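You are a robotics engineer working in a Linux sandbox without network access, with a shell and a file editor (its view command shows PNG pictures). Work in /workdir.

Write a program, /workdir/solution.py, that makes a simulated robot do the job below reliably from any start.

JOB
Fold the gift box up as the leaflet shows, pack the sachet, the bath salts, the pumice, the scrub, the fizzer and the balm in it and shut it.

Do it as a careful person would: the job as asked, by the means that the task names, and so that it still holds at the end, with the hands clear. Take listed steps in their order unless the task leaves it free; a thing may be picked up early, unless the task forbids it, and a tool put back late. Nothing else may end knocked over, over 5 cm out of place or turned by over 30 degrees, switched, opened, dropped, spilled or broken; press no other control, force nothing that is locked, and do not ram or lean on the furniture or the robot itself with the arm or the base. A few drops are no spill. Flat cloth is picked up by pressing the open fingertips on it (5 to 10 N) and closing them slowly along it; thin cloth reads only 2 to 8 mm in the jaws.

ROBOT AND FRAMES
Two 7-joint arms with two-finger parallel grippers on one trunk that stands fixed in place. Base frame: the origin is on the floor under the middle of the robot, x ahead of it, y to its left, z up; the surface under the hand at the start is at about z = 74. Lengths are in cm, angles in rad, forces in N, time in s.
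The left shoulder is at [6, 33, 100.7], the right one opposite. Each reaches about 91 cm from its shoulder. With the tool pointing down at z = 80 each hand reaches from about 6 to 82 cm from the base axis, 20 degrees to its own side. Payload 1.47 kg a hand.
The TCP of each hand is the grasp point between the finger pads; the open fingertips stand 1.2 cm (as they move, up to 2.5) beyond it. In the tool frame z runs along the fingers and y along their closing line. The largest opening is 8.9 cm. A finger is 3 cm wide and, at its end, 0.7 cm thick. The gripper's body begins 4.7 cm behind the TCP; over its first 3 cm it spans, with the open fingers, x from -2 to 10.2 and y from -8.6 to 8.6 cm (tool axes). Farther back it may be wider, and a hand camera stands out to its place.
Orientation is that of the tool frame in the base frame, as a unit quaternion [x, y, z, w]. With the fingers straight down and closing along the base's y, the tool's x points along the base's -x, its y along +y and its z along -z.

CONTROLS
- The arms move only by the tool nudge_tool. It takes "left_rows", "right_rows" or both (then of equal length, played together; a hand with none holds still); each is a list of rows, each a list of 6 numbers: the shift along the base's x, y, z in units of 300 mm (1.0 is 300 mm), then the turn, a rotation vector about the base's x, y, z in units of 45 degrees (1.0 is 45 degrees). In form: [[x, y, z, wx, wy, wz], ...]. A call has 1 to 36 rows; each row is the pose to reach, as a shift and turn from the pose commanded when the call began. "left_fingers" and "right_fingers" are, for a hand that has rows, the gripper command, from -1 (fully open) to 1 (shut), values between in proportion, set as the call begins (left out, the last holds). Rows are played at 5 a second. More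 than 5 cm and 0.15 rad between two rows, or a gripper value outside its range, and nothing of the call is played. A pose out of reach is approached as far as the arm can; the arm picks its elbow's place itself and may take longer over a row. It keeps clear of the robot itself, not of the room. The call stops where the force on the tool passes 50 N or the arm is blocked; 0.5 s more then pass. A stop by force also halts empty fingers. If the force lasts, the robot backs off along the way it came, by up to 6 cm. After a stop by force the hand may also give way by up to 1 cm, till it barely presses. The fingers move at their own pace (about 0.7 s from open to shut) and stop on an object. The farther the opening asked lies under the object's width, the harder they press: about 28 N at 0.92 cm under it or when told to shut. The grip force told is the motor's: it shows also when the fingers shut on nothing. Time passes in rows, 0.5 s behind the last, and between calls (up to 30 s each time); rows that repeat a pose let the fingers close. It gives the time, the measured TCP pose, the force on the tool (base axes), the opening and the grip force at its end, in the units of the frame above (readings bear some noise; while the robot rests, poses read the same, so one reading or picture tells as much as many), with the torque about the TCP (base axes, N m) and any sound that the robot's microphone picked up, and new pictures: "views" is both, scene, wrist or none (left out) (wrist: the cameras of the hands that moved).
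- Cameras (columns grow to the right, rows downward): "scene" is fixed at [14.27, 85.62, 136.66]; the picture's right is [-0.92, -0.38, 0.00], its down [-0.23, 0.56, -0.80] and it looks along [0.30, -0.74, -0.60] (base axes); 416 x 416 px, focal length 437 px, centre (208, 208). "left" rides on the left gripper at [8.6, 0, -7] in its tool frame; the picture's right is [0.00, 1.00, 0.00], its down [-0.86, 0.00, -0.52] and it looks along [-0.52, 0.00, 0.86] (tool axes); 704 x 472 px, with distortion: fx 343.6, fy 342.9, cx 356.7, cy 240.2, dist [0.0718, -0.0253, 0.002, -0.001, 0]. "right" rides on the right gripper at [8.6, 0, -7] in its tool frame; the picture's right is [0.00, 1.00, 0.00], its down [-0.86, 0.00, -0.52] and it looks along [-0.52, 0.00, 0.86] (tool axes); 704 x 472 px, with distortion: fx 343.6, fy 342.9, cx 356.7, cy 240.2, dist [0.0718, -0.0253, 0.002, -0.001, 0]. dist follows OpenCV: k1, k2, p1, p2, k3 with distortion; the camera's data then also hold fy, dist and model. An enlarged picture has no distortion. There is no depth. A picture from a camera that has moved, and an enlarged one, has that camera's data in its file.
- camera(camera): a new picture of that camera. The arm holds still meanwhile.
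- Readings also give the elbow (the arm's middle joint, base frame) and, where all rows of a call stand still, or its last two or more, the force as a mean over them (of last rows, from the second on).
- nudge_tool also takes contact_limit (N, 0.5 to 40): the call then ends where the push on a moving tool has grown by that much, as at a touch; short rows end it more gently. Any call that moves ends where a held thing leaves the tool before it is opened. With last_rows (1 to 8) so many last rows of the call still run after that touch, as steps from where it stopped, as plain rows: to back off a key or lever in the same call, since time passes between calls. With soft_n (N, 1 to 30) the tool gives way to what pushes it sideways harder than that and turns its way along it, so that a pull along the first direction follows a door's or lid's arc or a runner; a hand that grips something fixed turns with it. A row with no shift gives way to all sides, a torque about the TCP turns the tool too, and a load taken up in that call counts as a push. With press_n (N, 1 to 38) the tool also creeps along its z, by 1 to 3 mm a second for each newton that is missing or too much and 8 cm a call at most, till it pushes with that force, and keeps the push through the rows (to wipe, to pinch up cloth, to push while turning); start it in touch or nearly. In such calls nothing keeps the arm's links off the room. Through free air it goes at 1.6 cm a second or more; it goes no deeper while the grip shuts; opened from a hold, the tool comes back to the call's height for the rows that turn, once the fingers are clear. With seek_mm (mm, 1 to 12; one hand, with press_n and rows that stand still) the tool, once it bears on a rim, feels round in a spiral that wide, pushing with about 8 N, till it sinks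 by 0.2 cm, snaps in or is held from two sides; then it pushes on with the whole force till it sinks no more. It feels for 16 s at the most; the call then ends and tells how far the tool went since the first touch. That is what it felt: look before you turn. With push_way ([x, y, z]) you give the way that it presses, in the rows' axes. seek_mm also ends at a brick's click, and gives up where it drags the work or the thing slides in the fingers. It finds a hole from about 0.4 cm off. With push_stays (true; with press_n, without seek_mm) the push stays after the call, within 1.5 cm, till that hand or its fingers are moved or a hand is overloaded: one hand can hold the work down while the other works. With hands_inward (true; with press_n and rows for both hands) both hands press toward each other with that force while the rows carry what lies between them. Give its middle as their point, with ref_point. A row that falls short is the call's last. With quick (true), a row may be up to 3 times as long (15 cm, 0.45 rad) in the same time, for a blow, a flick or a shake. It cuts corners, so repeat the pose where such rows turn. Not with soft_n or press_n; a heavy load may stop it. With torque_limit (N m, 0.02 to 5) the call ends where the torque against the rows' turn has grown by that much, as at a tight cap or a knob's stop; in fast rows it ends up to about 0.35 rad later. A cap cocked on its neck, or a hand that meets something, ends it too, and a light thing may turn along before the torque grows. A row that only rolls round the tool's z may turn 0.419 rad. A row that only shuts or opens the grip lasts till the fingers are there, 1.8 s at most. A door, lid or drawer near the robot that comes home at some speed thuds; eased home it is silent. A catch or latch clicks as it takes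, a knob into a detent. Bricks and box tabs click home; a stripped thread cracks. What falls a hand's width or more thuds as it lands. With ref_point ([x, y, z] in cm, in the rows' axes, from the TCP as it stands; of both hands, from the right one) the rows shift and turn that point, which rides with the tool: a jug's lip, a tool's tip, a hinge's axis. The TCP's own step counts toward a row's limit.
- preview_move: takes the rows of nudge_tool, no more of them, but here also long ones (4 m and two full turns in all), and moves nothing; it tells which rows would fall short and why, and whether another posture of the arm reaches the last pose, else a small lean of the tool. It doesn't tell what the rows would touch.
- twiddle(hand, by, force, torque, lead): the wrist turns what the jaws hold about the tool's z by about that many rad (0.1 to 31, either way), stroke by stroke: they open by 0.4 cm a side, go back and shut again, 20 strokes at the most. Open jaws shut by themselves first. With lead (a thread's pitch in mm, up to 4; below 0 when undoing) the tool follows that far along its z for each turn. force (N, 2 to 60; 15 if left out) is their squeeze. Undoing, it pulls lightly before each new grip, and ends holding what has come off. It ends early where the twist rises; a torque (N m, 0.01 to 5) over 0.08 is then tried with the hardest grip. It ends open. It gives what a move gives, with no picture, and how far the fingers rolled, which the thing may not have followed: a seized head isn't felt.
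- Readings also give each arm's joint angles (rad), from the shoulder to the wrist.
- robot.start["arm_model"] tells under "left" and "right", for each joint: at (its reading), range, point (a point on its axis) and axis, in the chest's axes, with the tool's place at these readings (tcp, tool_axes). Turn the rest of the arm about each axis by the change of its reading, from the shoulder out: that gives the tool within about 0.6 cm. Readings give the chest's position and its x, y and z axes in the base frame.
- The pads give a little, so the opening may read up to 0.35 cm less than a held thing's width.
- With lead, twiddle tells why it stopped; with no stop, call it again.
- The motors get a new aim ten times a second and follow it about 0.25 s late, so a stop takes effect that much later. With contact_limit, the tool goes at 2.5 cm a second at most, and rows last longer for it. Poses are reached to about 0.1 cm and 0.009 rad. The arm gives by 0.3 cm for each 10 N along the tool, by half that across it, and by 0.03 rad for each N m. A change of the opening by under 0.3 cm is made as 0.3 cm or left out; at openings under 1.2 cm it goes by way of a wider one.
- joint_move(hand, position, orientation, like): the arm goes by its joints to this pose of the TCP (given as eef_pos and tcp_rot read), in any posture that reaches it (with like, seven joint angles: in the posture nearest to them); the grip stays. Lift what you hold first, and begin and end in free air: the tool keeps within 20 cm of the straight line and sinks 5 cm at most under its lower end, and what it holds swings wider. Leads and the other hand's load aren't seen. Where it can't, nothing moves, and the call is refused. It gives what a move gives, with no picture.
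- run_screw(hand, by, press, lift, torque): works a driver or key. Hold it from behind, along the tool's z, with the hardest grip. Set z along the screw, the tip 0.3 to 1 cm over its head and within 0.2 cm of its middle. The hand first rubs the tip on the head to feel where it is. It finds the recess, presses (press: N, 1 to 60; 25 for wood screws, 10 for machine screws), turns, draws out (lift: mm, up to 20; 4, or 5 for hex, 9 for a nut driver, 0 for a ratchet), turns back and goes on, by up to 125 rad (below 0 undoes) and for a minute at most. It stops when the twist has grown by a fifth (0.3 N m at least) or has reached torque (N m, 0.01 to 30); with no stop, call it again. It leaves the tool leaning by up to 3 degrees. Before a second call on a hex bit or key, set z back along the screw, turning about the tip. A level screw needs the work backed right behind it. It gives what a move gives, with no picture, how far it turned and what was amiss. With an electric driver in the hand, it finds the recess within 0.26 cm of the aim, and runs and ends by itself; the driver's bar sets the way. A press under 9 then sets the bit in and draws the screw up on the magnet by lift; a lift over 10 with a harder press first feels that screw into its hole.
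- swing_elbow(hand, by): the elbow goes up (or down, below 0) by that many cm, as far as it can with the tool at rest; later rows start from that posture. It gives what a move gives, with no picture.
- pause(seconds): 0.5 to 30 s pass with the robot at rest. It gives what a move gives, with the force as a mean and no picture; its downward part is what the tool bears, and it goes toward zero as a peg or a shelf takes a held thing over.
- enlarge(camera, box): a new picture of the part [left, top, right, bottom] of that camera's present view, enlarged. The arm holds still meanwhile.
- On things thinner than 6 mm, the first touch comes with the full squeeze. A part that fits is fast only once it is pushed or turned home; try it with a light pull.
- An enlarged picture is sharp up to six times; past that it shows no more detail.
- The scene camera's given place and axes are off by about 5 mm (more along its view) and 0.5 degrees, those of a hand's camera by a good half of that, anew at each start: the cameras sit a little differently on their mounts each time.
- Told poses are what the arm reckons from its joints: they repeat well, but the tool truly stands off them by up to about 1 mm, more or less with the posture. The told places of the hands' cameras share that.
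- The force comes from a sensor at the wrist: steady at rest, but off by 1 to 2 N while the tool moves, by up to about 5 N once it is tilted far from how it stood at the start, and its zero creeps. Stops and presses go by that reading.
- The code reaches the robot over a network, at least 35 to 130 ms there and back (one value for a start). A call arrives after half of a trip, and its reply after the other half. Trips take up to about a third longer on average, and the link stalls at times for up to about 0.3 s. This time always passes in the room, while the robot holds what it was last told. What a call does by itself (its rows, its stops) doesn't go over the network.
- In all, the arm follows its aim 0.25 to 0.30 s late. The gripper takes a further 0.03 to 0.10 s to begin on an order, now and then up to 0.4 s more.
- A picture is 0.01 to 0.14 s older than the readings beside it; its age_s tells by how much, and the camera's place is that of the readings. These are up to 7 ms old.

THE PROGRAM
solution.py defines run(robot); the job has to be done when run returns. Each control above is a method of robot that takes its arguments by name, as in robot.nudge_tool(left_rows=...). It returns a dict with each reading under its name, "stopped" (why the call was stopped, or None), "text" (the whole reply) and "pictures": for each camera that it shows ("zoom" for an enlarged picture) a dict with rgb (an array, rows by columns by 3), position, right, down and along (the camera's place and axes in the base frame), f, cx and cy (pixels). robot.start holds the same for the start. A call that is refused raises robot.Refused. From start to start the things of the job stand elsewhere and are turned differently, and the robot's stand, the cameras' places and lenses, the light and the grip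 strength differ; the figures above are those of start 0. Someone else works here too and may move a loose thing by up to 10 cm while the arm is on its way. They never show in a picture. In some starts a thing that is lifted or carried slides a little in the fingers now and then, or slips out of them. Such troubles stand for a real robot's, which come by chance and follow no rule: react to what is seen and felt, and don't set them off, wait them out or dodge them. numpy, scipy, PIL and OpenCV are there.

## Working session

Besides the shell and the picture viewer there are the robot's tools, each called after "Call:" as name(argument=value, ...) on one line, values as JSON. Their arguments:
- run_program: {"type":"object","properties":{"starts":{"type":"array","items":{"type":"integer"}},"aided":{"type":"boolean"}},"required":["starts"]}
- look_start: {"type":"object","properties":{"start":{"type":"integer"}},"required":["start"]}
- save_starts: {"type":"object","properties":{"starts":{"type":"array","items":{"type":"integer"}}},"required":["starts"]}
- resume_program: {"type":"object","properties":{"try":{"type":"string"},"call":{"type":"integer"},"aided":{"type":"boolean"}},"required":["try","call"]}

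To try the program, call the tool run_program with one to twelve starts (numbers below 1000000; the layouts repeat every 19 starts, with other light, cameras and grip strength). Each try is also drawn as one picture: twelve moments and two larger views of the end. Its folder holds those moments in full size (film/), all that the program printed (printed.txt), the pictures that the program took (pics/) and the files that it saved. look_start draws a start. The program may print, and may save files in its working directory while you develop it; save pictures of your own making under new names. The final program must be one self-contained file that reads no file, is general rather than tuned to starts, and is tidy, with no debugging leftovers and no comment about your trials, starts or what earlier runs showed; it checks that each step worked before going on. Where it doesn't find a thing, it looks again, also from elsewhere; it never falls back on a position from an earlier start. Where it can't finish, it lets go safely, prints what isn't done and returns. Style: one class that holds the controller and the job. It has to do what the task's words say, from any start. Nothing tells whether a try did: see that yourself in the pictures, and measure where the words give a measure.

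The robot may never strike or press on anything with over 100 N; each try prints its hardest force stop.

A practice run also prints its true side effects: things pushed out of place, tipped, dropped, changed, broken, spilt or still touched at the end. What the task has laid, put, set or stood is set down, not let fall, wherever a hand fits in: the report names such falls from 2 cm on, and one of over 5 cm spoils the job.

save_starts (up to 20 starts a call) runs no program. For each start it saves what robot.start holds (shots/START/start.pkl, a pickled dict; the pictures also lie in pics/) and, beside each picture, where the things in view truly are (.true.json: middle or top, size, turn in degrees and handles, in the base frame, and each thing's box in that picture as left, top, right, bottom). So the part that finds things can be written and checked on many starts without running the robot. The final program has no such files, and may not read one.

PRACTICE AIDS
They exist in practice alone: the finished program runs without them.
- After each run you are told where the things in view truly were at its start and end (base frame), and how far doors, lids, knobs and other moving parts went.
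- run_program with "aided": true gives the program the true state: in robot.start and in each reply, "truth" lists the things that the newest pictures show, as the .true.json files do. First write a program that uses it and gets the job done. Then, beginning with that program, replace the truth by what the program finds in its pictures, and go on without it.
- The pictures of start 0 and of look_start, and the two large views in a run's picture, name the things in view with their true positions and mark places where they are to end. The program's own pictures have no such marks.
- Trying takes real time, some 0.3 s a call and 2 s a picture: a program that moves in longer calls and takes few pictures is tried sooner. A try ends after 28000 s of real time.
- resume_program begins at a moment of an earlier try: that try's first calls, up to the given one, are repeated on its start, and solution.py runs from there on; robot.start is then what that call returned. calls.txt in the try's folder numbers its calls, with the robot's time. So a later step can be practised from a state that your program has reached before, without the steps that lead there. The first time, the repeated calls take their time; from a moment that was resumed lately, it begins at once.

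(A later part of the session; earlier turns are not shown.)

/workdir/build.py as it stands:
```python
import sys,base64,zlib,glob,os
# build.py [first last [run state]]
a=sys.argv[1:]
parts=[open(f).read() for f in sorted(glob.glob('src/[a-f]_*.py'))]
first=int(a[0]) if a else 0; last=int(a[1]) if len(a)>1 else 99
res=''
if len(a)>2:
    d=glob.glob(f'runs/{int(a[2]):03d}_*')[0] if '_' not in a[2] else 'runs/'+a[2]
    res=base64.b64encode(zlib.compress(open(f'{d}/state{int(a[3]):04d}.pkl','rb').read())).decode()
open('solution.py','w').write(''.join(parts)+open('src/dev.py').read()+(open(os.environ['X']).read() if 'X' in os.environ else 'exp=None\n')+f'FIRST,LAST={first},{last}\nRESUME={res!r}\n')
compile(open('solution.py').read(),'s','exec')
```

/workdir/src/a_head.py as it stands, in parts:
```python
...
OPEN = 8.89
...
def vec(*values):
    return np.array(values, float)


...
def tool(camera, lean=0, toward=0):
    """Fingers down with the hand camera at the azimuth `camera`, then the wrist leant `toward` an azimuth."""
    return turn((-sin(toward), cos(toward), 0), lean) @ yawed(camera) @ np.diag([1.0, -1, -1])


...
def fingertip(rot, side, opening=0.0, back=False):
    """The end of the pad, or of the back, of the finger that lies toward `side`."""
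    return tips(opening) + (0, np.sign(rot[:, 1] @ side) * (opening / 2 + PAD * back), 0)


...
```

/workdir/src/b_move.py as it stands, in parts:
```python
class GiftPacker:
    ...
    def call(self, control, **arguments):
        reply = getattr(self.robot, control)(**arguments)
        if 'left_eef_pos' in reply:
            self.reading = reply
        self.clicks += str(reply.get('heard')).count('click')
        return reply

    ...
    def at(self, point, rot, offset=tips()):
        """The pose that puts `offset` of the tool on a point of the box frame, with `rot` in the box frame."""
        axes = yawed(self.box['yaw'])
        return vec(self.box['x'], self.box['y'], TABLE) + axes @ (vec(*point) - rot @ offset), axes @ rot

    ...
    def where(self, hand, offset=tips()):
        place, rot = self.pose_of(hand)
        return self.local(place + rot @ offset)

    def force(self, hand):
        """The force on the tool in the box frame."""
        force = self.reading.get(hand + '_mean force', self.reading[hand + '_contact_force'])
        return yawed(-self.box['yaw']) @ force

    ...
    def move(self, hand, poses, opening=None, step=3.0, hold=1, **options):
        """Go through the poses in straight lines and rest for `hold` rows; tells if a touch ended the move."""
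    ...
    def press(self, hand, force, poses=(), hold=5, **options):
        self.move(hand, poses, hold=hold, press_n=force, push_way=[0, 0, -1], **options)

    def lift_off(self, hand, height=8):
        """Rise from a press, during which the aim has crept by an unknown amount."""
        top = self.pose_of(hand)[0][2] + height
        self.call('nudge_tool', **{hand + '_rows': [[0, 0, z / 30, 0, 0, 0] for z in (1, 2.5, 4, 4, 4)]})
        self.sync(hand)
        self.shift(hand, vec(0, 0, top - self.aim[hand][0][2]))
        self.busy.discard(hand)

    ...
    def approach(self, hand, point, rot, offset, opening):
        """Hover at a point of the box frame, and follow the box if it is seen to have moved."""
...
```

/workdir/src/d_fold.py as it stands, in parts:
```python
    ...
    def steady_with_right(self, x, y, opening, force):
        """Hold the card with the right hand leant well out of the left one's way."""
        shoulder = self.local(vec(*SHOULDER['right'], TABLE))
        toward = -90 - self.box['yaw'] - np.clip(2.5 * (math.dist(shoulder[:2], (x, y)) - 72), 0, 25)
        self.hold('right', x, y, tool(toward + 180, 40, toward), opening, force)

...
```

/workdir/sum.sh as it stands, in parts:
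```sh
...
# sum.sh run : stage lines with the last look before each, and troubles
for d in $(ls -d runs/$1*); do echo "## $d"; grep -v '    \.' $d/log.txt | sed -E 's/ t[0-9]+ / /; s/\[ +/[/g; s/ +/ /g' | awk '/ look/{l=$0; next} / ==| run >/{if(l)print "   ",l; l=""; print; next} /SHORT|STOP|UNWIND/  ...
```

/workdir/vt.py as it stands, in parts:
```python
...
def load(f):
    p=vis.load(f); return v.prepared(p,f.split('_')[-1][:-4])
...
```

```bash
cd /workdir; d=runs/087_start254; grep -n "" $d/log.txt | sed -E 's/\[ +/[/g; s/ +/ /g' | awk '/== the near wall/{f=1} f' | head -75 | cut -c1-150; grep -v '    \.' $d/log.txt | head -30 | cut -c1-150
```

```text
83:75 t102 == the near wall
84:76 t103 . move r [5.88 -18.76 18.68] [0.2 -0.4 -0.4] 0.0 g23 [-1.3 -1. 1.5 1.8 1.1 1.5 -0. ] -8.0
85:77 t105 . move r [5.68 -13.51 16.41] [0.8 -0.2 -0.5] 0.0 g23 [-1.2 -1. 1.5 1.9 1.3 1.3 -0.6] -8.0
86:78 t106 . move r [5.24 -8.14 14.27] [1.5 0.1 -0.8] 0.0 g23 [-1.2 -0.9 1.7 2. 1.6 1.2 -1.2] -9.0
87:79 t108 . move r [4.48 -2.96 12.18] [1.8 -0.2 -0.8] 0.0 g22 [-1.4 -0.9 1.8 1.9 1.7 1.2 -1.8] -8.0
88:80 t109 . move r [4.54 -3.02 10. ] [2.2 -0.1 -1.1] 0.0 g23 [-1.4 -1. 1.9 1.9 1.8 1.2 -1.8] -8.0
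89:81 t109 look5 r 118/129 41.63 20.05 -0.5 e(0.0 -0.2 -0.5)
90:82 t111 . move r [4.5 -3. 1.58] [2. -0.1 -0.9] 0.0 g23 [-1.5 -1.1 2. 1.9 1.9 1.2 -1.9] -6.0
91:83 t112 . move r [4.58 -2.91 1.13] [0.1 -1.9 5.6] 0.0 g22 [-1.5 -1.1 2. 1.9 2. 1.2 -1.9] -6.0
92:84 t114 . move r [4.73 -2.85 1.13] [-8.6 -8. 30.3] 0.0 g22 [-1.5 -1.1 2. 1.9 2. 1.2 -1.9] -6.0
93:85 t116 . move l [-1.59 10.99 20.68] [0.2 0.1 -0.9] 0.0 g23 [0.1 -0.7 -0. 2.7 -0. 0.9 0.1]
94:86 t119 . move l [-10.69 -3.05 11.54] [0.8 -0.1 -0.6] 8.88 g0 [-0. -0.6 0.7 2.8 0.5 0.9 1.8]
95:87 t121 . move l [-10.7 -3.01 4. ] [0.8 0.2 -0.2] 8.88 g0 [-0.1 -0.4 0.8 2.9 0.5 0.5 1.8]
96:88 t121 look6 l 50/63 41.88 20.35 -0.2 e(-0.0 0.0 -0.2)
97:89 t123 . move l [-10.53 -2.95 -0.17] [0.6 -0.2 -0.6] 8.88 g0 [-0.3 -0.1 0.9 2.9 0.3 0.3 1.9]
98:90 t124 . move l [-10.59 -3.01 -0.87] [0.6 -0.2 -0.5] 8.88 g0 [-0.3 -0.1 1. 2.9 0.2 0.3 2. ]
99:91 t125 . move l [-10.55 -3.06 -0.92] [-0.9 1.2 4.1] 8.88 g0 [-0.3 -0.1 1. 2.9 0.2 0.3 2. ]
100:92 t128 . move l [-9.53 -2.96 -0.71] [-8.8 1.1 3. ] 8.88 g1 [-0.4 -0.1 1. 2.9 0.1 0.3 2. ]
101:93 t130 . move l [-8.44 -3.02 1.01] [0.4 0. -0.6] 8.88 g0 [-0.3 -0.1 0.9 2.8 0.2 0.4 1.9]
102:94 t135 . move l [-6.24 -2.96 3.44] [0.4 0.1 -0.3] 8.88 g0 [-0.3 -0.2 0.9 2.8 0.3 0.5 1.9]
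103:95 t137 . move l [-11.49 -3.01 6.68] [0.5 0.3 -0.5] 8.88 g0 [-0.1 -0.5 0.8 2.9 0.5 0.7 1.8]
104:96 t137 look7 l 47/65 42.57 20.47 -0.4 e(0.1 0.1 -0.4)
105:97 t138 . move l [-12.39 -3.16 10.69] [0.5 -0.2 -0.6] 8.88 g0 [-0. -0.7 0.7 2.8 0.5 0.9 1.8]
106:98 t140 . let_go l [-12.39 -3.13 14.72] [0.4 0.1 -0.5] 8.88 g0 [-0. -0.8 0.6 2.8 0.4 1. 1.8]
107:99 t141 . move l [-12.39 -3.16 15.68] [0.5 0.3 -0.9] 8.88 g0 [-0. -0.8 0.6 2.7 0.4 1.1 1.8]
108:100 t142 . move r [3.5 -6.08 1.58] [2.2 -0.4 -0.8] 0.0 g23 [-1.5 -1.1 2. 2. 1.9 1.2 -2. ] -6.0
109:100 t142 SHORT right 2.82 [-1.456, -1.058, 1.983, 1.96, 1.941, 1.203, -1.97]
110:101 t144 . let_go r [3.49 -6.12 5.56] [1.9 -0.3 -0.8] 0.0 g22 [-1.4 -1. 1.9 2. 1.9 1.2 -1.9] -7.0
111:102 t145 . move r [3.53 -6.12 6.65] [2.2 -0.3 -1. ] 0.0 g23 [-1.4 -1. 1.9 2. 1.8 1.2 -1.9] -7.0
112:103 t147 . move l [-12.45 -3.18 15.65] [0.3 0.2 -1. ] 8.88 g0 [-0. -0.8 0.6 2.7 0.4 1.1 1.8]
113:104 t150 . move l [-0.93 10.96 20.67] [0.2 0.4 -0.9] 8.88 g0 [0.1 -0.6 -0. 2.7 -0. 0.8 0.1]
114:105 t151 . move l [-0.95 10.96 20.64] [0.1 0. -0.7] 8.88 g0 [0.1 -0.6 -0. 2.7 -0. 0.8 0.1]
115:106 t152 . move r [3.53 -6.1 12.12] [2. -0.2 -0.8] 0.0 g23 [-1.3 -0.9 1.8 2. 1.7 1.2 -1.8] -9.0
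116:107 t154 . move r [4.79 -10.19 14.29] [1.7 -0.2 -0.9] 0.0 g23 [-1.2 -0.9 1.7 2. 1.5 1.2 -1.2] -9.0
117:108 t155 . move r [5.81 -14.45 16.47] [1. -0.1 -0.8] 0.0 g23 [-1.3 -1. 1.5 1.9 1.3 1.3 -0.6] -8.0
118:109 t157 . move r [6.55 -18.66 18.72] [0.6 -0.8 -0.4] 0.0 g22 [-1.4 -1. 1.5 1.8 1.1 1.5 -0. ] -8.0
119:110 t158 . move r [6.52 -18.64 18.72] [0.4 -0.8 -0.5] 0.0 g22 [-1.4 -1. 1.5 1.8 1.1 1.5 -0. ] -8.0
120:112 t158 look8 lr 355/361 41.95 18.85 -1.6 e(0.0 -0.0 0.4)
121:113 t160 . move r [7.51 -16.86 18.72] [0.4 -0.8 -0.5] 0.0 g23 [-1.4 -1. 1.5 1.8 1.1 1.5 -0. ] -8.0
122:114 t161 . move r [6.77 -12.21 16.42] [0.7 -0.3 -0.7] 0.0 g22 [-1.3 -1. 1.6 1.9 1.3 1.3 -0.6] -9.0
123:115 t162 . move r [5.79 -7.56 14.3 ] [1.6 -0.4 -1.1] 0.0 g23 [-1.3 -0.9 1.7 2. 1.5 1.2 -1.2] -9.0
124:116 t164 . move r [4.53 -2.94 12.17] [1.9 -0. -0.9] 0.0 g22 [-1.4 -0.9 1.8 1.9 1.7 1.2 -1.8] -9.0
125:117 t165 . move r [4.58 -2.95 10. ] [1.9 -0.1 -0.9] 0.0 g22 [-1.4 -0.9 1.9 1.9 1.8 1.2 -1.8] -8.0
126:118 t165 look9 r 119/130 41.86 18.75 -1.8 e(-0.0 -0.2 0.2)
127:119 t167 . move r [4.54 -3. 1.66] [2. -0.3 -0.6] 0.0 g22 [-1.5 -1.1 2. 1.9 1.9 1.2 -2. ] -6.0
128:120 t169 . move r [4.66 -2.95 1.15] [-0.2 -1.7 5.8] 0.0 g22 [-1.5 -1.1 2. 1.9 2. 1.2 -2. ] -6.0
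129:121 t171 . move r [4.79 -2.88 1.12] [-8.6 -8.1 30. ] 0.0 g22 [-1.5 -1.1 2. 1.9 2. 1.2 -2. ] -6.0
130:122 t172 . move l [-0.62 12.65 20.69] [0.5 0.2 -0.9] 8.88 g0 [0.1 -0.6 -0. 2.7 -0. 0.8 0.1]
131:123 t175 . move l [-10.7 -3.01 11.55] [0.3 -0.2 -0.6] 8.88 g0 [-0. -0.6 0.7 2.8 0.4 0.9 1.8]
132:124 t177 . move l [-10.74 -3.13 4.05] [0.2 0. -0.6] 8.88 g0 [-0.1 -0.3 0.8 2.9 0.4 0.5 1.8]
133:125 t177 look10 l 50/62 42.15 19.01 -1.4 e(0.1 0.0 -0.4)
134:126 t179 . move l [-10.54 -3.08 -0.16] [0.6 -0.2 -1. ] 8.88 g0 [-0.3 -0.1 0.9 2.9 0.2 0.3 2. ]
135:127 t180 . move l [-10.57 -3.05 -0.9 ] [0.7 0.2 -0.6] 8.88 g0 [-0.3 -0.1 1. 2.9 0.1 0.3 2.1]
136:128 t182 . move l [-10.56 -3.05 -0.85] [-1.3 1.3 4.7] 8.88 g0 [-0.3 -0.1 1. 2.9 0.1 0.3 2.1]
137:129 t184 . move l [-9.19 -3.03 -0.33] [-1.7 1.1 3.8] 8.88 g0 [-0.4 -0.1 1. 2.8 0.1 0.3 2.1]
138:130 t185 . move l [-8.99 -3.07 -0.77] [-5.4 2.4 11.7] 8.92 g1 [-0.4 -0. 1. 2.8 -0.1 0.3 2.2]
139:131 t187 . move l [-8.66 -3.04 -0.78] [-2.7 3.1 8.4] 8.92 g1 [-0.4 0. 1. 2.8 -0.1 0.3 2.2]
140:132 t188 . move l [-8.42 -3.06 -0.86] [-3.5 1.6 9.1] 8.92 g1 [-0.4 0. 1. 2.8 -0.1 0.3 2.2]
141:133 t191 . move l [-7.33 -3.04 0.57] [0.6 -0. -0.8] 8.88 g0 [-0.4 -0. 1. 2.8 0. 0.3 2.1]
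142:134 t196 . move l [-5.1 -3.03 2.97] [0.4 -0.2 -0.6] 8.88 g0 [-0.4 -0.1 0.9 2.7 0.1 0.4 2. ]
143:135 t198 . move l [-10.42 -3.01 6.36] [0.6 0.1 -0.9] 8.88 g0 [-0.1 -0.4 0.8 2.8 0.5 0.7 1.8]
144:136 t198 look11 l 49/69 42.28 19.13 -1.4 e(0.1 0.0 -0.4)
145:137 t199 . move l [-10.78 -3.15 10.39] [0.2 0.2 -0.7] 8.88 g0 [-0.1 -0.6 0.7 2.8 0.5 0.8 1.8]
146:138 t201 . let_go l [-10.79 -3.2 14.39] [0.4 -0. -0.6] 8.88 g0 [-0.1 -0.7 0.6 2.7 0.4 1. 1.8]
147:139 t202 . move l [-10.81 -3.13 15.37] [0.6 -0.3 -0.7] 8.88 g0 [-0.1 -0.7 0.6 2.7 0.4 1. 1.8]
148:140 t203 . move r [4.14 -6.06 1.88] [2.1 -0.2 -1.2] 0.0 g23 [-1.5 -1. 2. 2. 1.9 1.2 -2. ] -7.0
149:140 t203 SHORT right 2.38 [-1.47, -1.028, 1.983, 1.993, 1.93, 1.211, -2.007]
150:141 t205 . let_go r [4.16 -6.03 5.84] [2.2 -0.4 -1. ] 0.0 g22 [-1.4 -1. 1.9 2. 1.9 1.2 -2. ] -8.0
151:142 t206 . move r [4.12 -6. 6.84] [2.1 -0.4 -1.2] 0.0 g22 [-1.4 -1. 1.9 2. 1.8 1.2 -1.9] -8.0
152:143 t207 . move l [-10.74 -3.09 15.33] [0.8 -0. -0.4] 8.88 g0 [-0.1 -0.7 0.6 2.7 0.4 1. 1.8]
153:144 t211 . move l [-1.15 11.02 20.66] [0.1 0. -0.6] 8.88 g0 [0.1 -0.6 0. 2.7 -0. 0.8 0.1]
154:145 t212 . move l [-1.15 11.03 20.66] [0.1 0. -0.6] 8.88 g0 [0.1 -0.6 0. 2.7 -0. 0.8 0.1]
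155:146 t213 . move r [4.07 -6.03 12.16] [2. -0.4 -1.2] 0.0 g22 [-1.4 -0.9 1.8 2. 1.7 1.2 -1.9] -9.0
156:147 t215 . move r [5.29 -10.16 14.27] [1.6 -0.4 -0.8] 0.0 g23 [-1.2 -0.9 1.6 2. 1.5 1.2 -1.2] -10.0
157:148 t216 . move r [6.2 -14.39 16.47] [1.2 -0.1 -0.9] 0.0 g23 [-1.2 -1. 1.5 2. 1.3 1.3 -0.6] -9.0
0 t0 look0 srl 354/401 42.08 7.15 -5.7 e(-0.3 -0.0 0.3)
0 t0 UNWIND left
1 t6 UNWIND right
11 t17 look1 rllll 934/969 42.52 7.41 -5.8 e(0.1 0.2 0.2)
11 t17 survey edge 23 42.52 7.41 -5.8 e(0.1 0.2 0.2)
11 t17 == calibrating the hand cameras
18 t30 SWING [-5.6, -23.3, 126.29] [-10.21, -15.1, 118.1]
24 t36 SWING [0.0, -16.07, 124.49] [-2.4, -9.49, 116.89]
44 t57 cal 143 143
44 t57 cal 101 102
44 t57 cal 172 172
44 t57 cal 198 198
44 t57 cal 137 137
44 t57 cal 191 200
44 t57 calibrated 42.40 7.14 -5.8 e(0.0 -0.1 0.2)
44 t57 [ 0.09  0.05  0.63 -0.08  0.25 -0.06  0.16 -0.21 -0.32  0.22  0.12 -0.2 ]
44 t57 spot [41. 20.]
44 t57 == laying the blank square
50 t64 look2 r 112/135 42.40 7.14 -5.8 e(0.0 -0.1 0.2)
57 t73 look3 l 63/71 42.41 7.20 -6.0 e(0.0 -0.0 -0.0)
75 t102 look4 lr 329/351 41.68 20.12 -0.5 e(0.1 -0.1 -0.5)
75 t102 == the near wall
81 t109 look5 r 118/129 41.63 20.05 -0.5 e(0.0 -0.2 -0.5)
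88 t121 look6 l 50/63 41.88 20.35 -0.2 e(-0.0 0.0 -0.2)
96 t137 look7 l 47/65 42.57 20.47 -0.4 e(0.1 0.1 -0.4)
100 t142 SHORT right 2.82 [-1.456, -1.058, 1.983, 1.96, 1.941, 1.203, -1.97]
112 t158 look8 lr 355/361 41.95 18.85 -1.6 e(0.0 -0.0 0.4)
118 t165 look9 r 119/130 41.86 18.75 -1.8 e(-0.0 -0.2 0.2)
125 t177 look10 l 50/62 42.15 19.01 -1.4 e(0.1 0.0 -0.4)
136 t198 look11 l 49/69 42.28 19.13 -1.4 e(0.1 0.0 -0.4)
```

View /workdir/runs/087_start254/film.png

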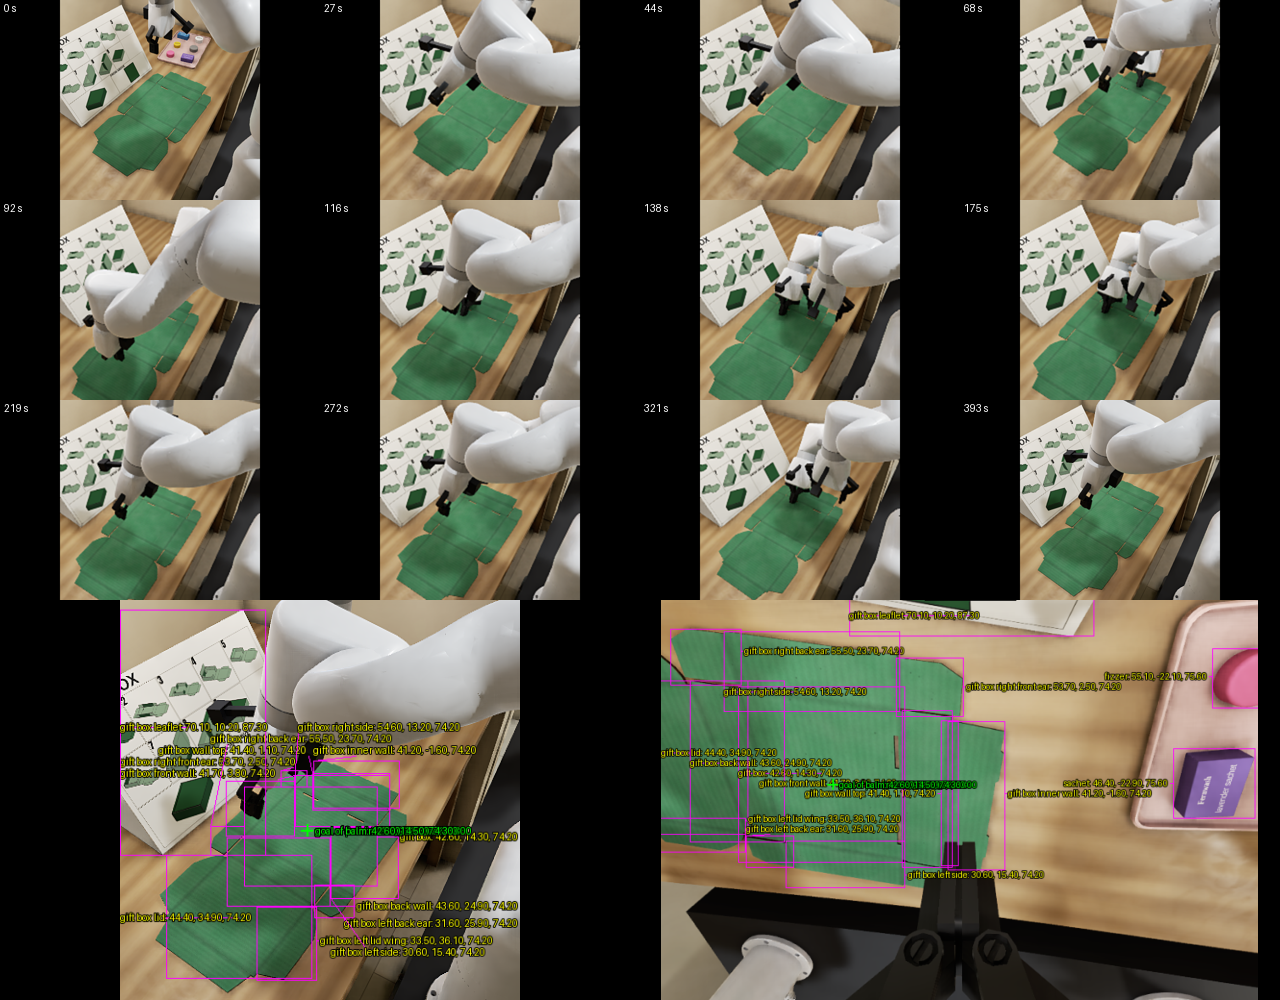

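```bash
cd /workdir && for d in runs/087_* runs/086_*; do echo "## $d"; sed -E 's/\[ +/[/g; s/ +/ /g' $d/log.txt | awk '/== the near wall/{f=1} /== the far wall|== laying/{if(f)exit} f' | awk '/ r \[/{r=$0} / l \[/ && $6+0<-0 {} {print}' | grep -E "look| l \[-?[0-9.]+ -?[0-9.]+ (-|0\.|1\.)| r \[.*\] \[.* [23][0-9]\.[0-9 ]\]" | sed -E 's/ t[0-9]+ \. move//; s/ g[0-9]+ \[.*//; s/ [0-9.]+$//; s/look[0-9]+ //; s/e\([^)]*\)//' | head -14 | tr '\n' ';' | cut -c1-700; echo; done
```

```text
## runs/087_start248
112 t152 r 107/112 65.08 20.89 3.9 ;115 r [4.82 -2.76 1.23] [-8.7 -5.9 25.6];119 t163 l 49/61 65.29 21.21 4.2 ;120 l [-10.59 -3.04 -0.17] [0.3 0.6 0. ];121 l [-10.6 -3.04 -0.88] [-0.1 0.4 0.1];122 l [-10.57 -3. -1.01] [-1.5 0.8 4.5];123 l [-9.67 -3.09 -1.03] [-9.3 1.4 6.3];124 l [-9.35 -3.03 -0.04] [-9.7 0.6 -1.8];127 t179 l 47/52 65.69 21.36 4.2  nw26;128 r [4.55 -3.07 1.24] [1.3 -0.9 28. ];133 t200 . fold_wall l [-6.91 -3.09 1.81] [-10.1 2.6 9.3];133 t200 . fold_wall r [4.57 -3.07 1.24] [3.6 0.2 25.4];145 t217 lr 335/353 65.27 20.98 3.6  nw90 nfe-26 nbe-20/-25;

## runs/087_start254
81 t109 r 118/129 41.63 20.05 -0.5 ;84 r [4.73 -2.85 1.13] [-8.6 -8. 30.3];88 t121 l 50/63 41.88 20.35 -0.2 ;89 l [-10.53 -2.95 -0.17] [0.6 -0.2 -0.6];90 l [-10.59 -3.01 -0.87] [0.6 -0.2 -0.5];91 l [-10.55 -3.06 -0.92] [-0.9 1.2 4.1];92 l [-9.53 -2.96 -0.71] [-8.8 1.1 3. ];93 l [-8.44 -3.02 1.01] [0.4 0. -0.6];96 t137 l 47/65 42.57 20.47 -0.4 ;112 t158 lr 355/361 41.95 18.85 -1.6 ;118 t165 r 119/130 41.86 18.75 -1.8 ;121 r [4.79 -2.88 1.12] [-8.6 -8.1 30. ];125 t177 l 50/62 42.15 19.01 -1.4 ;126 l [-10.54 -3.08 -0.16] [0.6 -0.2 -1. ];

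## runs/087_start255
77 t101 r 115/116 65.11 22.28 -0.8 ;80 r [4.77 -2.81 1.41] [-8.8 -7.4 26.5];84 t113 l 50/64 65.37 22.60 -0.5 ;85 l [-10.54 -2.98 -0.27] [0.1 -0.4 -0.5];86 l [-10.51 -3.01 -0.93] [0. -0.2 -0.1];87 l [-10.53 -3. -1.02] [-0.7 -0.5 4. ];88 l [-9.77 -3. -1.06] [-10.8 -0.4 5.8];89 l [-9.41 -2.99 -0.03] [-9.8 -0.3 -2.2];92 t128 l 48/54 65.78 22.68 -0.5  nw31;93 r [4.45 -3.11 1.44] [3. -0.7 27.6];98 t150 . fold_wall r [4.46 -3.11 1.44] [4.1 0.1 25.8];110 t165 lr 367/384 65.31 22.27 -1.0  nw88 nfe-21 nbe-21;

## runs/087_start257
160 t203 r 118/125 45.72 19.01 5.4 ;163 r [4.79 -2.93 1.19] [-10.2 -6. 29.2];167 t214 l 50/62 46.04 19.14 5.6 ;168 l [-10.61 -2.95 -0.19] [0.4 0. 0.1];169 l [-10.62 -2.99 -0.93] [0. 0.2 0.3];170 l [-10.63 -2.96 -0.97] [-1.1 -0.1 4.8];171 l [-9.69 -2.97 -1.04] [-10.2 0.2 5.2];172 l [-9.15 -2.87 0.23] [-9.6 0.3 -1.8];175 t230 l 49/54 46.81 19.03 5.2  nw27/31;176 r [4.24 -2.79 1.19] [0.7 -0.5 27.2];181 t250 . fold_wall l [-6.73 -3.02 1.81] [-4.7 1.4 7.4];181 t250 . fold_wall r [4.25 -2.79 1.19] [1.9 -0.1 25.2];194 t268 lr 376/391 46.23 19.10 4.8  nw83 nfe-34 nbe-35;

## runs/087_start258
81 t101 r 120/132 36.22 19.84 -0.2 ;84 r [4.72 -2.94 1.15] [-9.1 -6.6 29.5];88 t112 l 50/66 36.43 20.12 0.1 ;89 l [-10.57 -2.97 -0.16] [0.1 -0.3 -0.2];90 l [-10.56 -3.01 -0.89] [-0. -0.3 0.1];91 l [-10.52 -2.98 -0.98] [-1.1 1.4 5. ];92 l [-9.56 -2.87 -1.03] [-10.6 0. 6. ];93 l [-9.05 -2.76 0.19] [-11.1 -0.7 -1.7];96 t127 l 48/54 37.19 20.28 -0.5  nw31;97 r [4.39 -3.31 1.14] [2.5 -1.3 27.2];101 l [-6.95 -2.95 1.98] [-9.2 3.6 15. ];102 t147 . fold_wall l [-6.84 -2.99 1.76] [-5.3 1.8 7.2];102 t147 . fold_wall r [4.4 -3.31 1.14] [3.2 -1. 25.6];115 t164 lr 375/384 36.77 20.12 -0.9  nw85 nfe-35 nbe-36;

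## runs/087_start263
80 t110 r 120/129 54.36 22.30 -1.1 ;83 r [4.73 -2.87 1.64] [-8.9 -6.4 27.5];87 t122 l 50/63 54.67 22.26 -0.9 ;88 l [-10.56 -2.97 -0.22] [-0.1 -0.2 -0.1];89 l [-10.53 -2.98 -0.94] [-0.1 -0.2 0.5];90 l [-10.58 -2.98 -0.99] [-0.8 0.2 4.4];91 l [-9.62 -2.96 -1.02] [-10.3 0.2 5. ];92 l [-9.14 -2.89 0.18] [-10.4 1. -1.9];95 t138 l 49/54 55.26 22.27 -1.0  nw31;96 r [4.33 -2.81 1.63] [1.5 -1.2 27.7];101 t159 . fold_wall l [-6.62 -2.97 1.86] [-5.2 -0.3 7.6];101 t159 . fold_wall r [4.33 -2.81 1.64] [2.9 -0.1 25. ];114 t178 lr 377/397 54.72 22.22 -1.6  nw86 nfe-31 nbe-29;

## runs/086_start228
80 t97 r 116/127 36.31 19.96 -0.1 ;83 r [4.66 -2.88 1.21] [-9.8 -7.2 30.6];87 t108 l 51/63 36.45 20.19 0.1 ;88 l [-10.51 -2.95 -0.19] [0.3 0.2 -0.3];89 l [-10.56 -2.97 -0.91] [0. 0.4 0. ];90 l [-10.51 -3.03 -0.99] [-1. 0.8 4.7];91 l [-9.55 -2.92 -1.02] [-11.3 -0.6 6. ];92 l [-8.99 -2.75 0.23] [-10.3 0.3 -1.4];95 t124 l 71/77 37.19 20.53 -0.3  nw7/3;111 t142 lr 386/400 36.65 19.00 -1.2  nw5/3;117 t149 r 117/128 36.68 18.91 -1.1  nw4;120 r [4.6 -2.96 1.25] [-9.6 -8.3 30.6];124 t160 l 51/63 36.72 19.13 -1.0  nw4;125 l [-10.55 -2.94 -0.19] [0.1 -0.1 -0. ];

## runs/086_start230
50 t64 r 120/128 50.37 15.73 4.7 ;53 r [4.78 -2.93 1.18] [-11.1 -5.2 29.2];57 t75 l 54/63 50.73 15.77 5.0 ;58 l [-10.58 -3.06 -0.29] [0. -0. 0.1];59 l [-10.6 -3.09 -0.92] [-0.1 0.1 0. ];60 l [-10.6 -3.11 -0.99] [-2.1 0.5 5.5];61 l [-9.68 -3.1 -1.02] [-8.9 -0.1 5.3];62 l [-9.2 -3. 0.23] [-8.7 -1.2 -2.2];65 t91 l 49/54 51.48 15.63 4.6  nw26/31;66 r [4.18 -2.69 1.18] [1.1 -0.2 27.2];71 t111 . fold_wall l [-6.73 -3.06 1.89] [-5.9 0.7 7. ];71 t111 . fold_wall r [4.21 -2.69 1.19] [2.1 0.1 26. ];84 t128 lr 395/406 50.82 15.83 4.2  nw85 nfe-33 nbe-33;

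## runs/086_start232
81 t109 r 119/130 49.67 15.04 0.2 ;84 r [4.71 -2.91 1.22] [-10.1 -5.4 29.2];88 t120 l 52/64 49.89 15.02 0.4 ;89 l [-10.57 -2.97 -0.17] [0.2 -0. 0.1];90 l [-10.58 -2.96 -0.89] [0.2 0.1 0.7];91 l [-10.58 -2.97 -0.93] [-1.4 0.3 4.3];92 l [-9.7 -2.99 -1.01] [-9.7 0.8 6.4];93 l [-9.2 -2.86 0.18] [-9.2 -0.4 -1.6];96 t136 l 49/53 50.42 15.12 0.2  nw30;97 r [4.44 -2.92 1.23] [1.9 0. 27.3];102 t158 . fold_wall r [4.45 -2.92 1.23] [2.9 0.6 25.6];115 t175 lr 364/368 50.00 15.04 -0.2  nw84 nfe-24 nbe-24;

## runs/086_start234
81 t107 r 119/132 51.26 20.20 -2.1 ;84 r [4.76 -2.87 1.17] [-8.8 -6.5 28.6];88 t118 l 53/64 51.50 20.16 -1.7 ;89 l [-10.52 -2.95 -0.22] [0.1 -0.2 -0.5];90 l [-10.49 -2.97 -0.9 ] [0.1 -0.4 -0.1];91 l [-10.31 -2.92 -1.23] [-0. 0.2 2.5];92 l [-9.6 -2.89 -1.38] [-11.2 0.5 5.3];93 l [-9.29 -2.89 -0.81] [-1. -0.1 -0.6];94 l [-8.43 -2.99 -0.01] [-0. -0.1 -0.3];97 t136 l 52/67 52.12 20.23 -1.7 ;113 t156 lr 375/375 51.49 18.71 -3.0 ;119 t163 r 119/135 51.38 18.83 -3.2 ;122 r [4.71 -2.94 1.16] [-8.9 -7. 29. ];126 t174 l 54/63 51.67 18.79 -2.7 ;

## runs/086_start236
77 t102 r 111/112 63.25 20.98 -0.8 ;80 r [4.71 -2.8 1.09] [-8. -4.9 26.5];84 t112 l 59/62 63.57 21.29 -0.6 ;85 l [-10.57 -3.02 -0.18] [0.4 -0.1 -0.1];86 l [-10.58 -3.04 -0.9 ] [0.2 -0.2 -0.2];87 l [-10.57 -3.03 -0.99] [-1.6 0.2 4.7];88 l [-9.76 -3.06 -1.03] [-10.3 0.4 5.8];89 l [-9.3 -2.96 0.1 ] [-8.7 0.7 -2.3];92 t128 l 48/52 64.07 21.40 -0.6  nw31;93 r [4.34 -3.11 1.13] [2.2 0.4 27.8];98 t148 . fold_wall l [-6.6 -2.99 1.93] [-5.1 0.4 7.7];98 t148 . fold_wall r [4.34 -3.11 1.13] [3.3 1.3 26. ];110 t163 lr 379/417 63.51 21.27 -1.0  nw84 nfe-31 nbe-29;

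## runs/086_start242
80 t99 r 118/128 38.32 20.12 -0.2 ;83 r [4.69 -2.87 1.16] [-8.4 -6.8 30.3];87 t110 l 51/62 38.48 20.37 -0.0 ;88 l [-10.5 -2.98 -0.17] [0.1 -0.1 -0.2];89 l [-10.51 -2.95 -0.89] [0.3 0.3 0.2];90 l [-10.5 -3.01 -0.98] [-1.1 -0.1 5. ];91 l [-9.55 -2.85 -1.01] [-8.6 -0.4 3.1];92 l [-9.01 -2.8 0.19] [-10.4 -0. -1.9];95 t126 l 49/54 39.41 20.26 -0.5  nw26/30;96 r [4.27 -2.94 1.19] [2.6 -1.3 27.3];101 t147 . fold_wall l [-6.71 -2.99 1.76] [-4.1 2.2 7.7];101 t147 . fold_wall r [4.28 -2.94 1.19] [3.3 -0.9 25.7];114 t164 lr 367/375 38.82 20.36 -0.8  nw82 nfe-36 nbe-38;
```

```bash
cd /workdir && d=runs/087_start254; sed -E 's/\[ +/[/g; s/ +/ /g' $d/log.txt | awk '$1>150' | grep -E "look| l \[-?[0-9.]+ -?[0-9.]+ (-|0\.|1\.)| r \[.*\] \[.* [23][0-9]\.[0-9 ]\]" | sed -E 's/ t[0-9]+ \. move//; s/ g[0-9]+ \[.*//; s/look[0-9]+ //; s/e\([^)]*\)//'
```

```text
152 t219 lr 350/361 42.05 17.66 -2.3 
158 t226 r 118/130 42.03 17.56 -2.4 
161 r [4.73 -2.92 1.14] [-7.9 -7.5 30.4] 0.0
165 t238 l 50/62 42.22 17.84 -2.1 
166 l [-10.58 -2.97 -0.18] [0.6 0.1 -0.5] 8.88
167 l [-10.55 -2.99 -0.93] [0.4 0.1 -0.2] 8.88
168 l [-10.5 -2.95 -0.88] [-1.2 0.8 3.8] 8.88
169 l [-9.21 -2.96 -0.3 ] [-2.1 1. 4.2] 8.88
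170 l [-8.95 -2.99 -0.76] [-4.2 2.3 9.9] 8.92
171 l [-8.59 -3.01 -0.77] [-1.8 0.8 6. ] 8.92
172 l [-8.29 -2.95 -0.78] [-1.6 1.6 5.8] 8.92
173 l [-7.19 -2.97 0.64] [0.2 0.2 -1. ] 8.88
176 t258 l 53/71 42.28 17.87 -2.1 
192 t279 lr 351/363 42.11 16.52 -3.0 
198 t286 r 119/132 42.06 16.38 -3.1 
201 r [4.67 -2.89 1.14] [-7.9 -7.2 30.3] 0.0
205 t298 l 50/64 42.26 16.62 -2.9 
206 l [-10.59 -3.04 -0.2 ] [0.3 0.2 -1.1] 8.88
207 l [-10.56 -3.02 -0.94] [0.3 -0.2 -0.4] 8.88
208 l [-10.57 -3.05 -0.5 ] [-2.4 1.9 7.2] 8.88
209 l [-9.57 -2.93 -0.95] [-6.3 0.5 -0.8] 8.88
210 l [-9.29 -2.95 -0.52] [-9.4 1.5 2.9] 8.88
211 l [-8.22 -3.06 1.12] [0.4 0.3 -0.9] 8.88
214 t316 l 48/65 43.07 16.66 -3.1 
230 t337 lr 354/362 42.41 15.37 -4.1 
236 t344 r 119/133 42.31 15.31 -4.4 
239 r [4.66 -2.89 1.12] [-7.9 -7.2 30.6] 0.0
243 t355 l 49/63 42.48 15.43 -3.9 
244 l [-10.61 -3.05 -0.18] [0. -0.2 -1.1] 8.88
245 l [-10.57 -3.02 -0.82] [0. -0.3 -0.7] 8.88
246 l [-10.57 -3.03 -0.66] [-1.7 1.5 4.6] 8.88
247 l [-9.65 -2.95 -1.05] [-11.8 5.3 16. ] 8.92
248 l [-9.06 -2.9 0.2 ] [-8.2 0.9 -2.8] 8.88
251 t372 l 48/64 43.20 15.54 -4.1 
267 t393 lr 352/359 42.67 14.31 -5.1 
```

```bash
cd /workdir && for x in 087_start258:91 087_start258:92 087_start258:93 086_start228:91 086_start242:91 087_start257:171 086_start230:61 086_start234:91 086_start234:92 087_start254:92 087_start254:247; do grep "^${x#*:} t" runs/${x%:*}/log.txt | sed -E 's/\[ +/[/g; s/ +/ /g'; done; python3 - <<'EOF'
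import pickle,glob
s=pickle.load(open(sorted(glob.glob('shots/*/start.pkl'))[0],'rb'))
for j in s['arm_model']['left']['joints'] if 'joints' in s['arm_model']['left'] else [s['arm_model']['left']]: print(j)
for f in sorted(glob.glob('shots/*/start.pkl'),key=lambda f:int(f.split('/')[1])):
    s=pickle.load(open(f,'rb')); print(f.split('/')[1],s['chest position'],end=' ')
EOF
sed -n '92p;129p;208p' runs/087_start254/calls.txt | cut -c1-400
```

```text
91 t116 . move l [-10.52 -2.98 -0.98] [-1.1 1.4 5. ] 8.88 g0 [0.1 -0.2 0.8 3. 0.5 0.3 2. ]
92 t118 . move l [-9.56 -2.87 -1.03] [-10.6 0. 6. ] 8.93 g0 [-0. -0.2 0.8 3. 0.4 0.3 2. ]
93 t121 . move l [-9.05 -2.76 0.19] [-11.1 -0.7 -1.7] 8.93 g0 [0. -0.3 0.8 3. 0.4 0.4 1.9]
91 t115 . move l [-9.55 -2.92 -1.02] [-11.3 -0.6 6. ] 8.93 g1 [-0. -0.2 0.8 3. 0.4 0.3 1.9]
91 t117 . move l [-9.55 -2.85 -1.01] [-8.6 -0.4 3.1] 8.93 g0 [-0.2 -0.2 0.9 2.9 0.4 0.3 1.9]
171 t221 . move l [-9.69 -2.97 -1.04] [-10.2 0.2 5.2] 8.93 g0 [-1.2 -0.6 1.8 2.6 1. 0.6 1.5]
61 t82 . move l [-9.68 -3.1 -1.02] [-8.9 -0.1 5.3] 8.91 g1 [0. 0.3 0.5 2.5 -0.3 0.4 2.5]
91 t123 . move l [-10.31 -2.92 -1.23] [-0. 0.2 2.5] 8.93 g2 [-1.3 -0.7 1.9 2.5 1.2 0.7 1.2]
92 t125 . move l [-9.6 -2.89 -1.38] [-11.2 0.5 5.3] 8.99 g3 [-1.4 -0.7 1.9 2.5 1.1 0.7 1.2]
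92 t128 . move l [-9.53 -2.96 -0.71] [-8.8 1.1 3. ] 8.88 g1 [-0.4 -0.1 1. 2.9 0.1 0.3 2. ]
247 t362 . move l [-9.65 -2.95 -1.05] [-11.8 5.3 16. ] 8.92 g1 [-0.6 0.1 1.1 2.7 -0.4 0.3 2.4]
{'at': [0.33039, 0.32638, 0.36826, 1.46869, -0.11816, 1.36869, -2.43613], 'range': [[-3.05433, 3.05433], [-2.02458, 2.05949], [-3.05433, 3.05433], [-0.05236, 3.15905], [-3.05433, 3.05433], [-1.65806, 3.10669], [-3.05433, 3.05433]], 'point': [[6.0, 33.0, 0.0], [6.0, 33.0, 0.0], [14.89, 29.95, 27.75], [18.66, 26.66, 26.18], [45.99, 4.62, 26.84], [45.99, 4.62, 26.84], [51.78, -0.3, 17.14]], 'axis': [[0.0, 0.0, -1.0], [0.3244, 0.9459, 0.0], [-0.3033, 0.104, -0.9472], [0.6252, 0.7719, -0.1154], [-0.7463, 0.6345, 0.201], [0.6477, 0.7619, 0.0], [0.0002, -0.0002, 1.0]], 'slides': [False, False, False, False, False, False, False], 'tcp': [51.78, -0.3, 2.16], 'tool_axes': [[-1.0, -0.0008, 0.0002], [-0.0008, 1.0, 0.0002], [-0.0002, 0.0002, -1.0]]}
0 [0.0, 0.0, 100.7] 1 [0.01, 0.01, 100.7] 2 [-0.01, -0.02, 100.69] 3 [-0.01, -0.0, 100.7] 4 [-0.0, -0.01, 100.71] 5 [0.01, -0.0, 100.69] 6 [-0.01, 0.0, 100.69] 7 [0.01, 0.01, 100.69] 8 [0.0, -0.01, 100.69] 9 [-0.01, 0.02, 100.7] 10 [-0.01, 0.01, 100.71] 11 [0.0, -0.0, 100.7] 12 [-0.0, -0.01, 100.71] 13 [-0.01, 0.0, 100.71] 14 [-0.0, 0.01, 100.69] 15 [-0.0, 0.01, 100.7] 16 [0.02, 0.0, 100.71] 17 [-0.01, -0.0, 100.7] 18 [-0.02, 0.0, 100.68] 92 127.6 s nudge_tool
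129 183.7 s nudge_tool
208 302.5 s nudge_tool
```

```bash
cd /workdir && cat > x.py <<'EOF'
def exp(j):
    def say(tag):
        print(tag, j.where('left'), j.force('left').round(1), np.round(j.reading['left_joint angles'],2), np.round(j.reading['left_elbow'],1))
    j.steady_with_right(4.5, -3, 0, 35)
    out, rot = vec(-1,0,0), tool(90, 3, 180)
    pad = fingertip(rot, out, OPEN)
    def pose(d, z): return j.at(out*d + (0,-3,z), rot, pad)
    j.approach('left', out*15.17+(0,-3,5), rot, pad, OPEN); say('hover')
    j.move('left',[pose(15.07,0.8)],step=1.5,hold=3); say('low')
    for i in range(3): j.move('left',[],hold=4); say('still')
    j.move('left',[pose(15.07,0.1)]); say('0.1')
    for i in range(4): j.press('left',5,hold=4); say('press')
    j.lift_off('left',2); say('up')
    print(j.call('swing_elbow',hand='left',by=-6)['text'][:100]); say('swung')
    j.move('left',[pose(15.07,0.8)],step=1.5,hold=3); say('low')
    j.move('left',[pose(15.07,0.1)]); say('0.1')
    for i in range(4): j.press('left',5,hold=4); say('press')
EOF
X=x.py python3 build.py 0 0 087_start254 75
```

```text
(no output)
```

Call:
resume_program(try="087_start254", call=75, aided=true)

```text
start 254: the program ran to its end; ended at 147 s after 31 calls; force stops 0; side effects: gift box is still touched; picture: runs/088_start254/film.png
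truly, at the start (base frame, cm): gift box middle [42.4, 7.2, 74.1], turned -6.0 degrees; sachet middle [46.4, -22.9, 75.6], turned 9.0 degrees; gift box inside top [42.4, 7.3, 74.3], turned -6.0 degrees; bath salts middle [56.4, -39.7, 75.7], turned 0.0 degrees; pumice middle [47.0, -31.7, 75.5], turned 5.0 degrees; scrub middle [47.8, -40.4, 75.6], turned -3.0 degrees; fizzer middle [55.1, -22.1, 75.6], turned 5.0 degrees; balm middle [55.7, -30.9, 75.4], turned 15.0 degrees; gift box front wall middle [41.3, -3.4, 74.1], turned to -0.0 degrees (shut 90.0, open 0.0); gift box right side middle [54.4, 6.0, 74.1], turned to 0.0 degrees (shut 90.0, open 0.0); gift box wall top middle [41.0, -6.1, 74.1], turned to -0.0 degrees (shut 90.0, open 0.0); gift box right front ear middle [53.3, -4.7, 74.1], turned to -0.0 degrees (shut 90.0, open 0.0); gift box inner wall middle [40.8, -8.8, 74.1], turned to 0.0 degrees (shut 90.0, open 0.0); gift box back wall middle [43.4, 17.7, 74.1], turned to -0.0 degrees (shut 90.0, open 0.0); gift box leaflet middle [70.1, 10.2, 87.3], turned -98.0 degrees; gift box right back ear middle [55.4, 16.4, 74.1], turned to 0.0 degrees (shut 90.0, open 0.0)
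truly, at the end (base frame, cm): gift box middle [41.9, 20.4, 74.1], turned 0.0 degrees; gift box inside top [41.9, 20.6, 74.3], turned 0.0 degrees; bath salts middle [56.4, -39.7, 75.7], turned 0.0 degrees; scrub middle [47.8, -40.4, 75.6], turned -3.0 degrees; gift box left side middle [29.9, 20.4, 74.2], turned to 0.0 degrees (shut 90.0, open 0.0); gift box left front ear middle [29.8, 9.7, 74.2], turned to 0.0 degrees (shut 90.0, open 0.0); gift box front wall middle [41.9, 9.8, 74.2], turned to 0.0 degrees (shut 90.0, open 0.0); gift box right side middle [54.0, 20.3, 74.2], turned to 0.0 degrees (shut 90.0, open 0.0); gift box right front ear middle [53.9, 9.6, 74.2], turned to 0.0 degrees (shut 90.0, open 0.0); gift box wall top middle [41.9, 7.1, 74.2], turned to 0.1 degrees (shut 90.0, open 0.0); gift box inner wall middle [41.9, 4.4, 74.2], turned to -0.0 degrees (shut 90.0, open 0.0); gift box left back ear middle [29.9, 31.0, 74.2], turned to 0.0 degrees (shut 90.0, open 0.0); gift box back wall middle [42.0, 31.0, 74.2], turned to 0.0 degrees (shut 90.0, open 0.0); gift box right back ear middle [54.0, 30.8, 74.2], turned to 0.0 degrees (shut 90.0, open 0.0); gift box leaflet middle [70.1, 10.2, 87.3], turned -98.0 degrees; gift box left lid wing middle [31.0, 41.4, 74.2], turned to 0.1 degrees (shut 90.0, open 0.0)
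truly, parts that move: gift box front wall turns from 90 (shut) to 0 (open) degrees: -0 at the start, -0 to -0 on the way, 0 at the end; gift box right side turns from 90 (shut) to 0 (open) degrees: 0 at the start, 0 to 0 on the way, 0 at the end; gift box wall top turns from 90 (shut) to 0 (open) degrees: -0 at the start, -0 to 0.1 on the way, 0.1 at the end; gift box right front ear turns from 90 (shut) to 0 (open) degrees: -0 at the start, -0 to -0 on the way, 0 at the end; gift box inner wall turns from 90 (shut) to 0 (open) degrees: 0 at the start, 0 to 0 on the way, -0 at the end; gift box back wall turns from 90 (shut) to 0 (open) degrees: -0 at the start, -0 to -0 on the way, 0 at the end; gift box right back ear turns from 90 (shut) to 0 (open) degrees: 0 at the start, 0 to 0 on the way, 0 at the end; gift box lid turns from 90 (shut) to 0 (open) degrees: 0 at the start, 0 to 0 on the way, 0 at the end
hover [-10.96  -3.31   4.01] [ 0.6 -0.2 -0.3] [-0.1  -0.38  0.8   2.88  0.48  0.54  1.81] [ -1.   28.5 129.3]
low [-10.55  -3.    -0.18] [ 0.5 -0.1 -0.6] [-0.27 -0.15  0.93  2.9   0.3   0.3   1.92] [  6.   28.6 130.1]
still [-10.54  -3.    -0.18] [ 0.3  0.1 -0.4] [-0.27 -0.15  0.93  2.9   0.3   0.3   1.92] [  6.   28.6 130.1]
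still [-10.54  -3.    -0.18] [ 0.3  0.1 -0.5] [-0.27 -0.15  0.93  2.9   0.3   0.3   1.92] [  6.   28.6 130.1]
still [-10.54  -3.    -0.18] [ 0.3  0.1 -0.5] [-0.27 -0.15  0.93  2.9   0.3   0.3   1.92] [  6.   28.6 130.1]
0.1 [-10.56  -3.03  -0.9 ] [ 0.9 -0.1 -0.3] [-0.34 -0.1   0.97  2.9   0.21  0.26  2.  ] [  7.5  28.9 130.1]
press [-10.52  -3.03  -0.95] [-0.8  0.9  4.9] [-0.35 -0.09  0.97  2.9   0.19  0.26  2.01] [  7.7  29.  130.1]
press [-10.52  -3.04  -0.94] [-0.2  0.6  4.5] [-0.35 -0.09  0.97  2.9   0.19  0.26  2.01] [  7.7  29.  130.1]
press [-10.59  -3.03  -1.03] [-0.8  0.2  5.2] [-0.35 -0.09  0.98  2.9   0.19  0.26  2.01] [  7.8  29.  130.1]
press [-10.54  -3.03  -1.01] [-1.   0.1  5.7] [-0.35 -0.09  0.98  2.89  0.18  0.26  2.01] [  7.8  29.  130.1]
up [-10.59  -3.     1.02] [ 0.4  0.1 -0.7] [-0.22 -0.22  0.89  2.89  0.39  0.37  1.87] [  3.8  28.3 130. ]
time_s: 138.0
left_eef_pos: [31.15, 17.43, 77.44]
left_tcp_rot: [0.708, 0.706, 0.018, 0.02]
left_con
swung [-10.58  -3.     1.02] [ 0.1 -0.2 -0.3] [-0.53 -0.37  1.29  2.86  0.77  0.47  1.6 ] [  0.6  24.  128.5]
low [-10.54  -2.98  -0.18] [ 0.7 -0.2 -0.5] [-0.63 -0.29  1.39  2.86  0.73  0.38  1.63] [  2.9  24.4 129. ]
0.1 [-10.58  -2.95  -0.92] [ 0.8  0.1 -0.7] [-0.67 -0.2   1.4   2.88  0.58  0.3   1.74] [  5.3  25.8 129.6]
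press [-10.51  -2.99  -0.94] [-0.8  0.5  3.5] [-0.7  -0.2   1.41  2.88  0.57  0.3   1.74] [  5.5  25.9 129.6]
press [-10.59  -2.99  -1.02] [-0.6 -0.5  5.1] [-0.71 -0.19  1.42  2.87  0.56  0.31  1.75] [  5.7  25.9 129.6]
press [-10.59  -2.99  -1.02] [-0.5 -0.5  5.2] [-0.7  -0.19  1.42  2.87  0.56  0.31  1.75] [  5.7  25.9 129.6]
press [-10.59  -2.99  -1.02] [-0.5 -0.5  5.2] [-0.7  -0.19  1.42  2.87  0.56  0.31  1.75] [  5.7  25.9 129.6]
done 106 146.8
```

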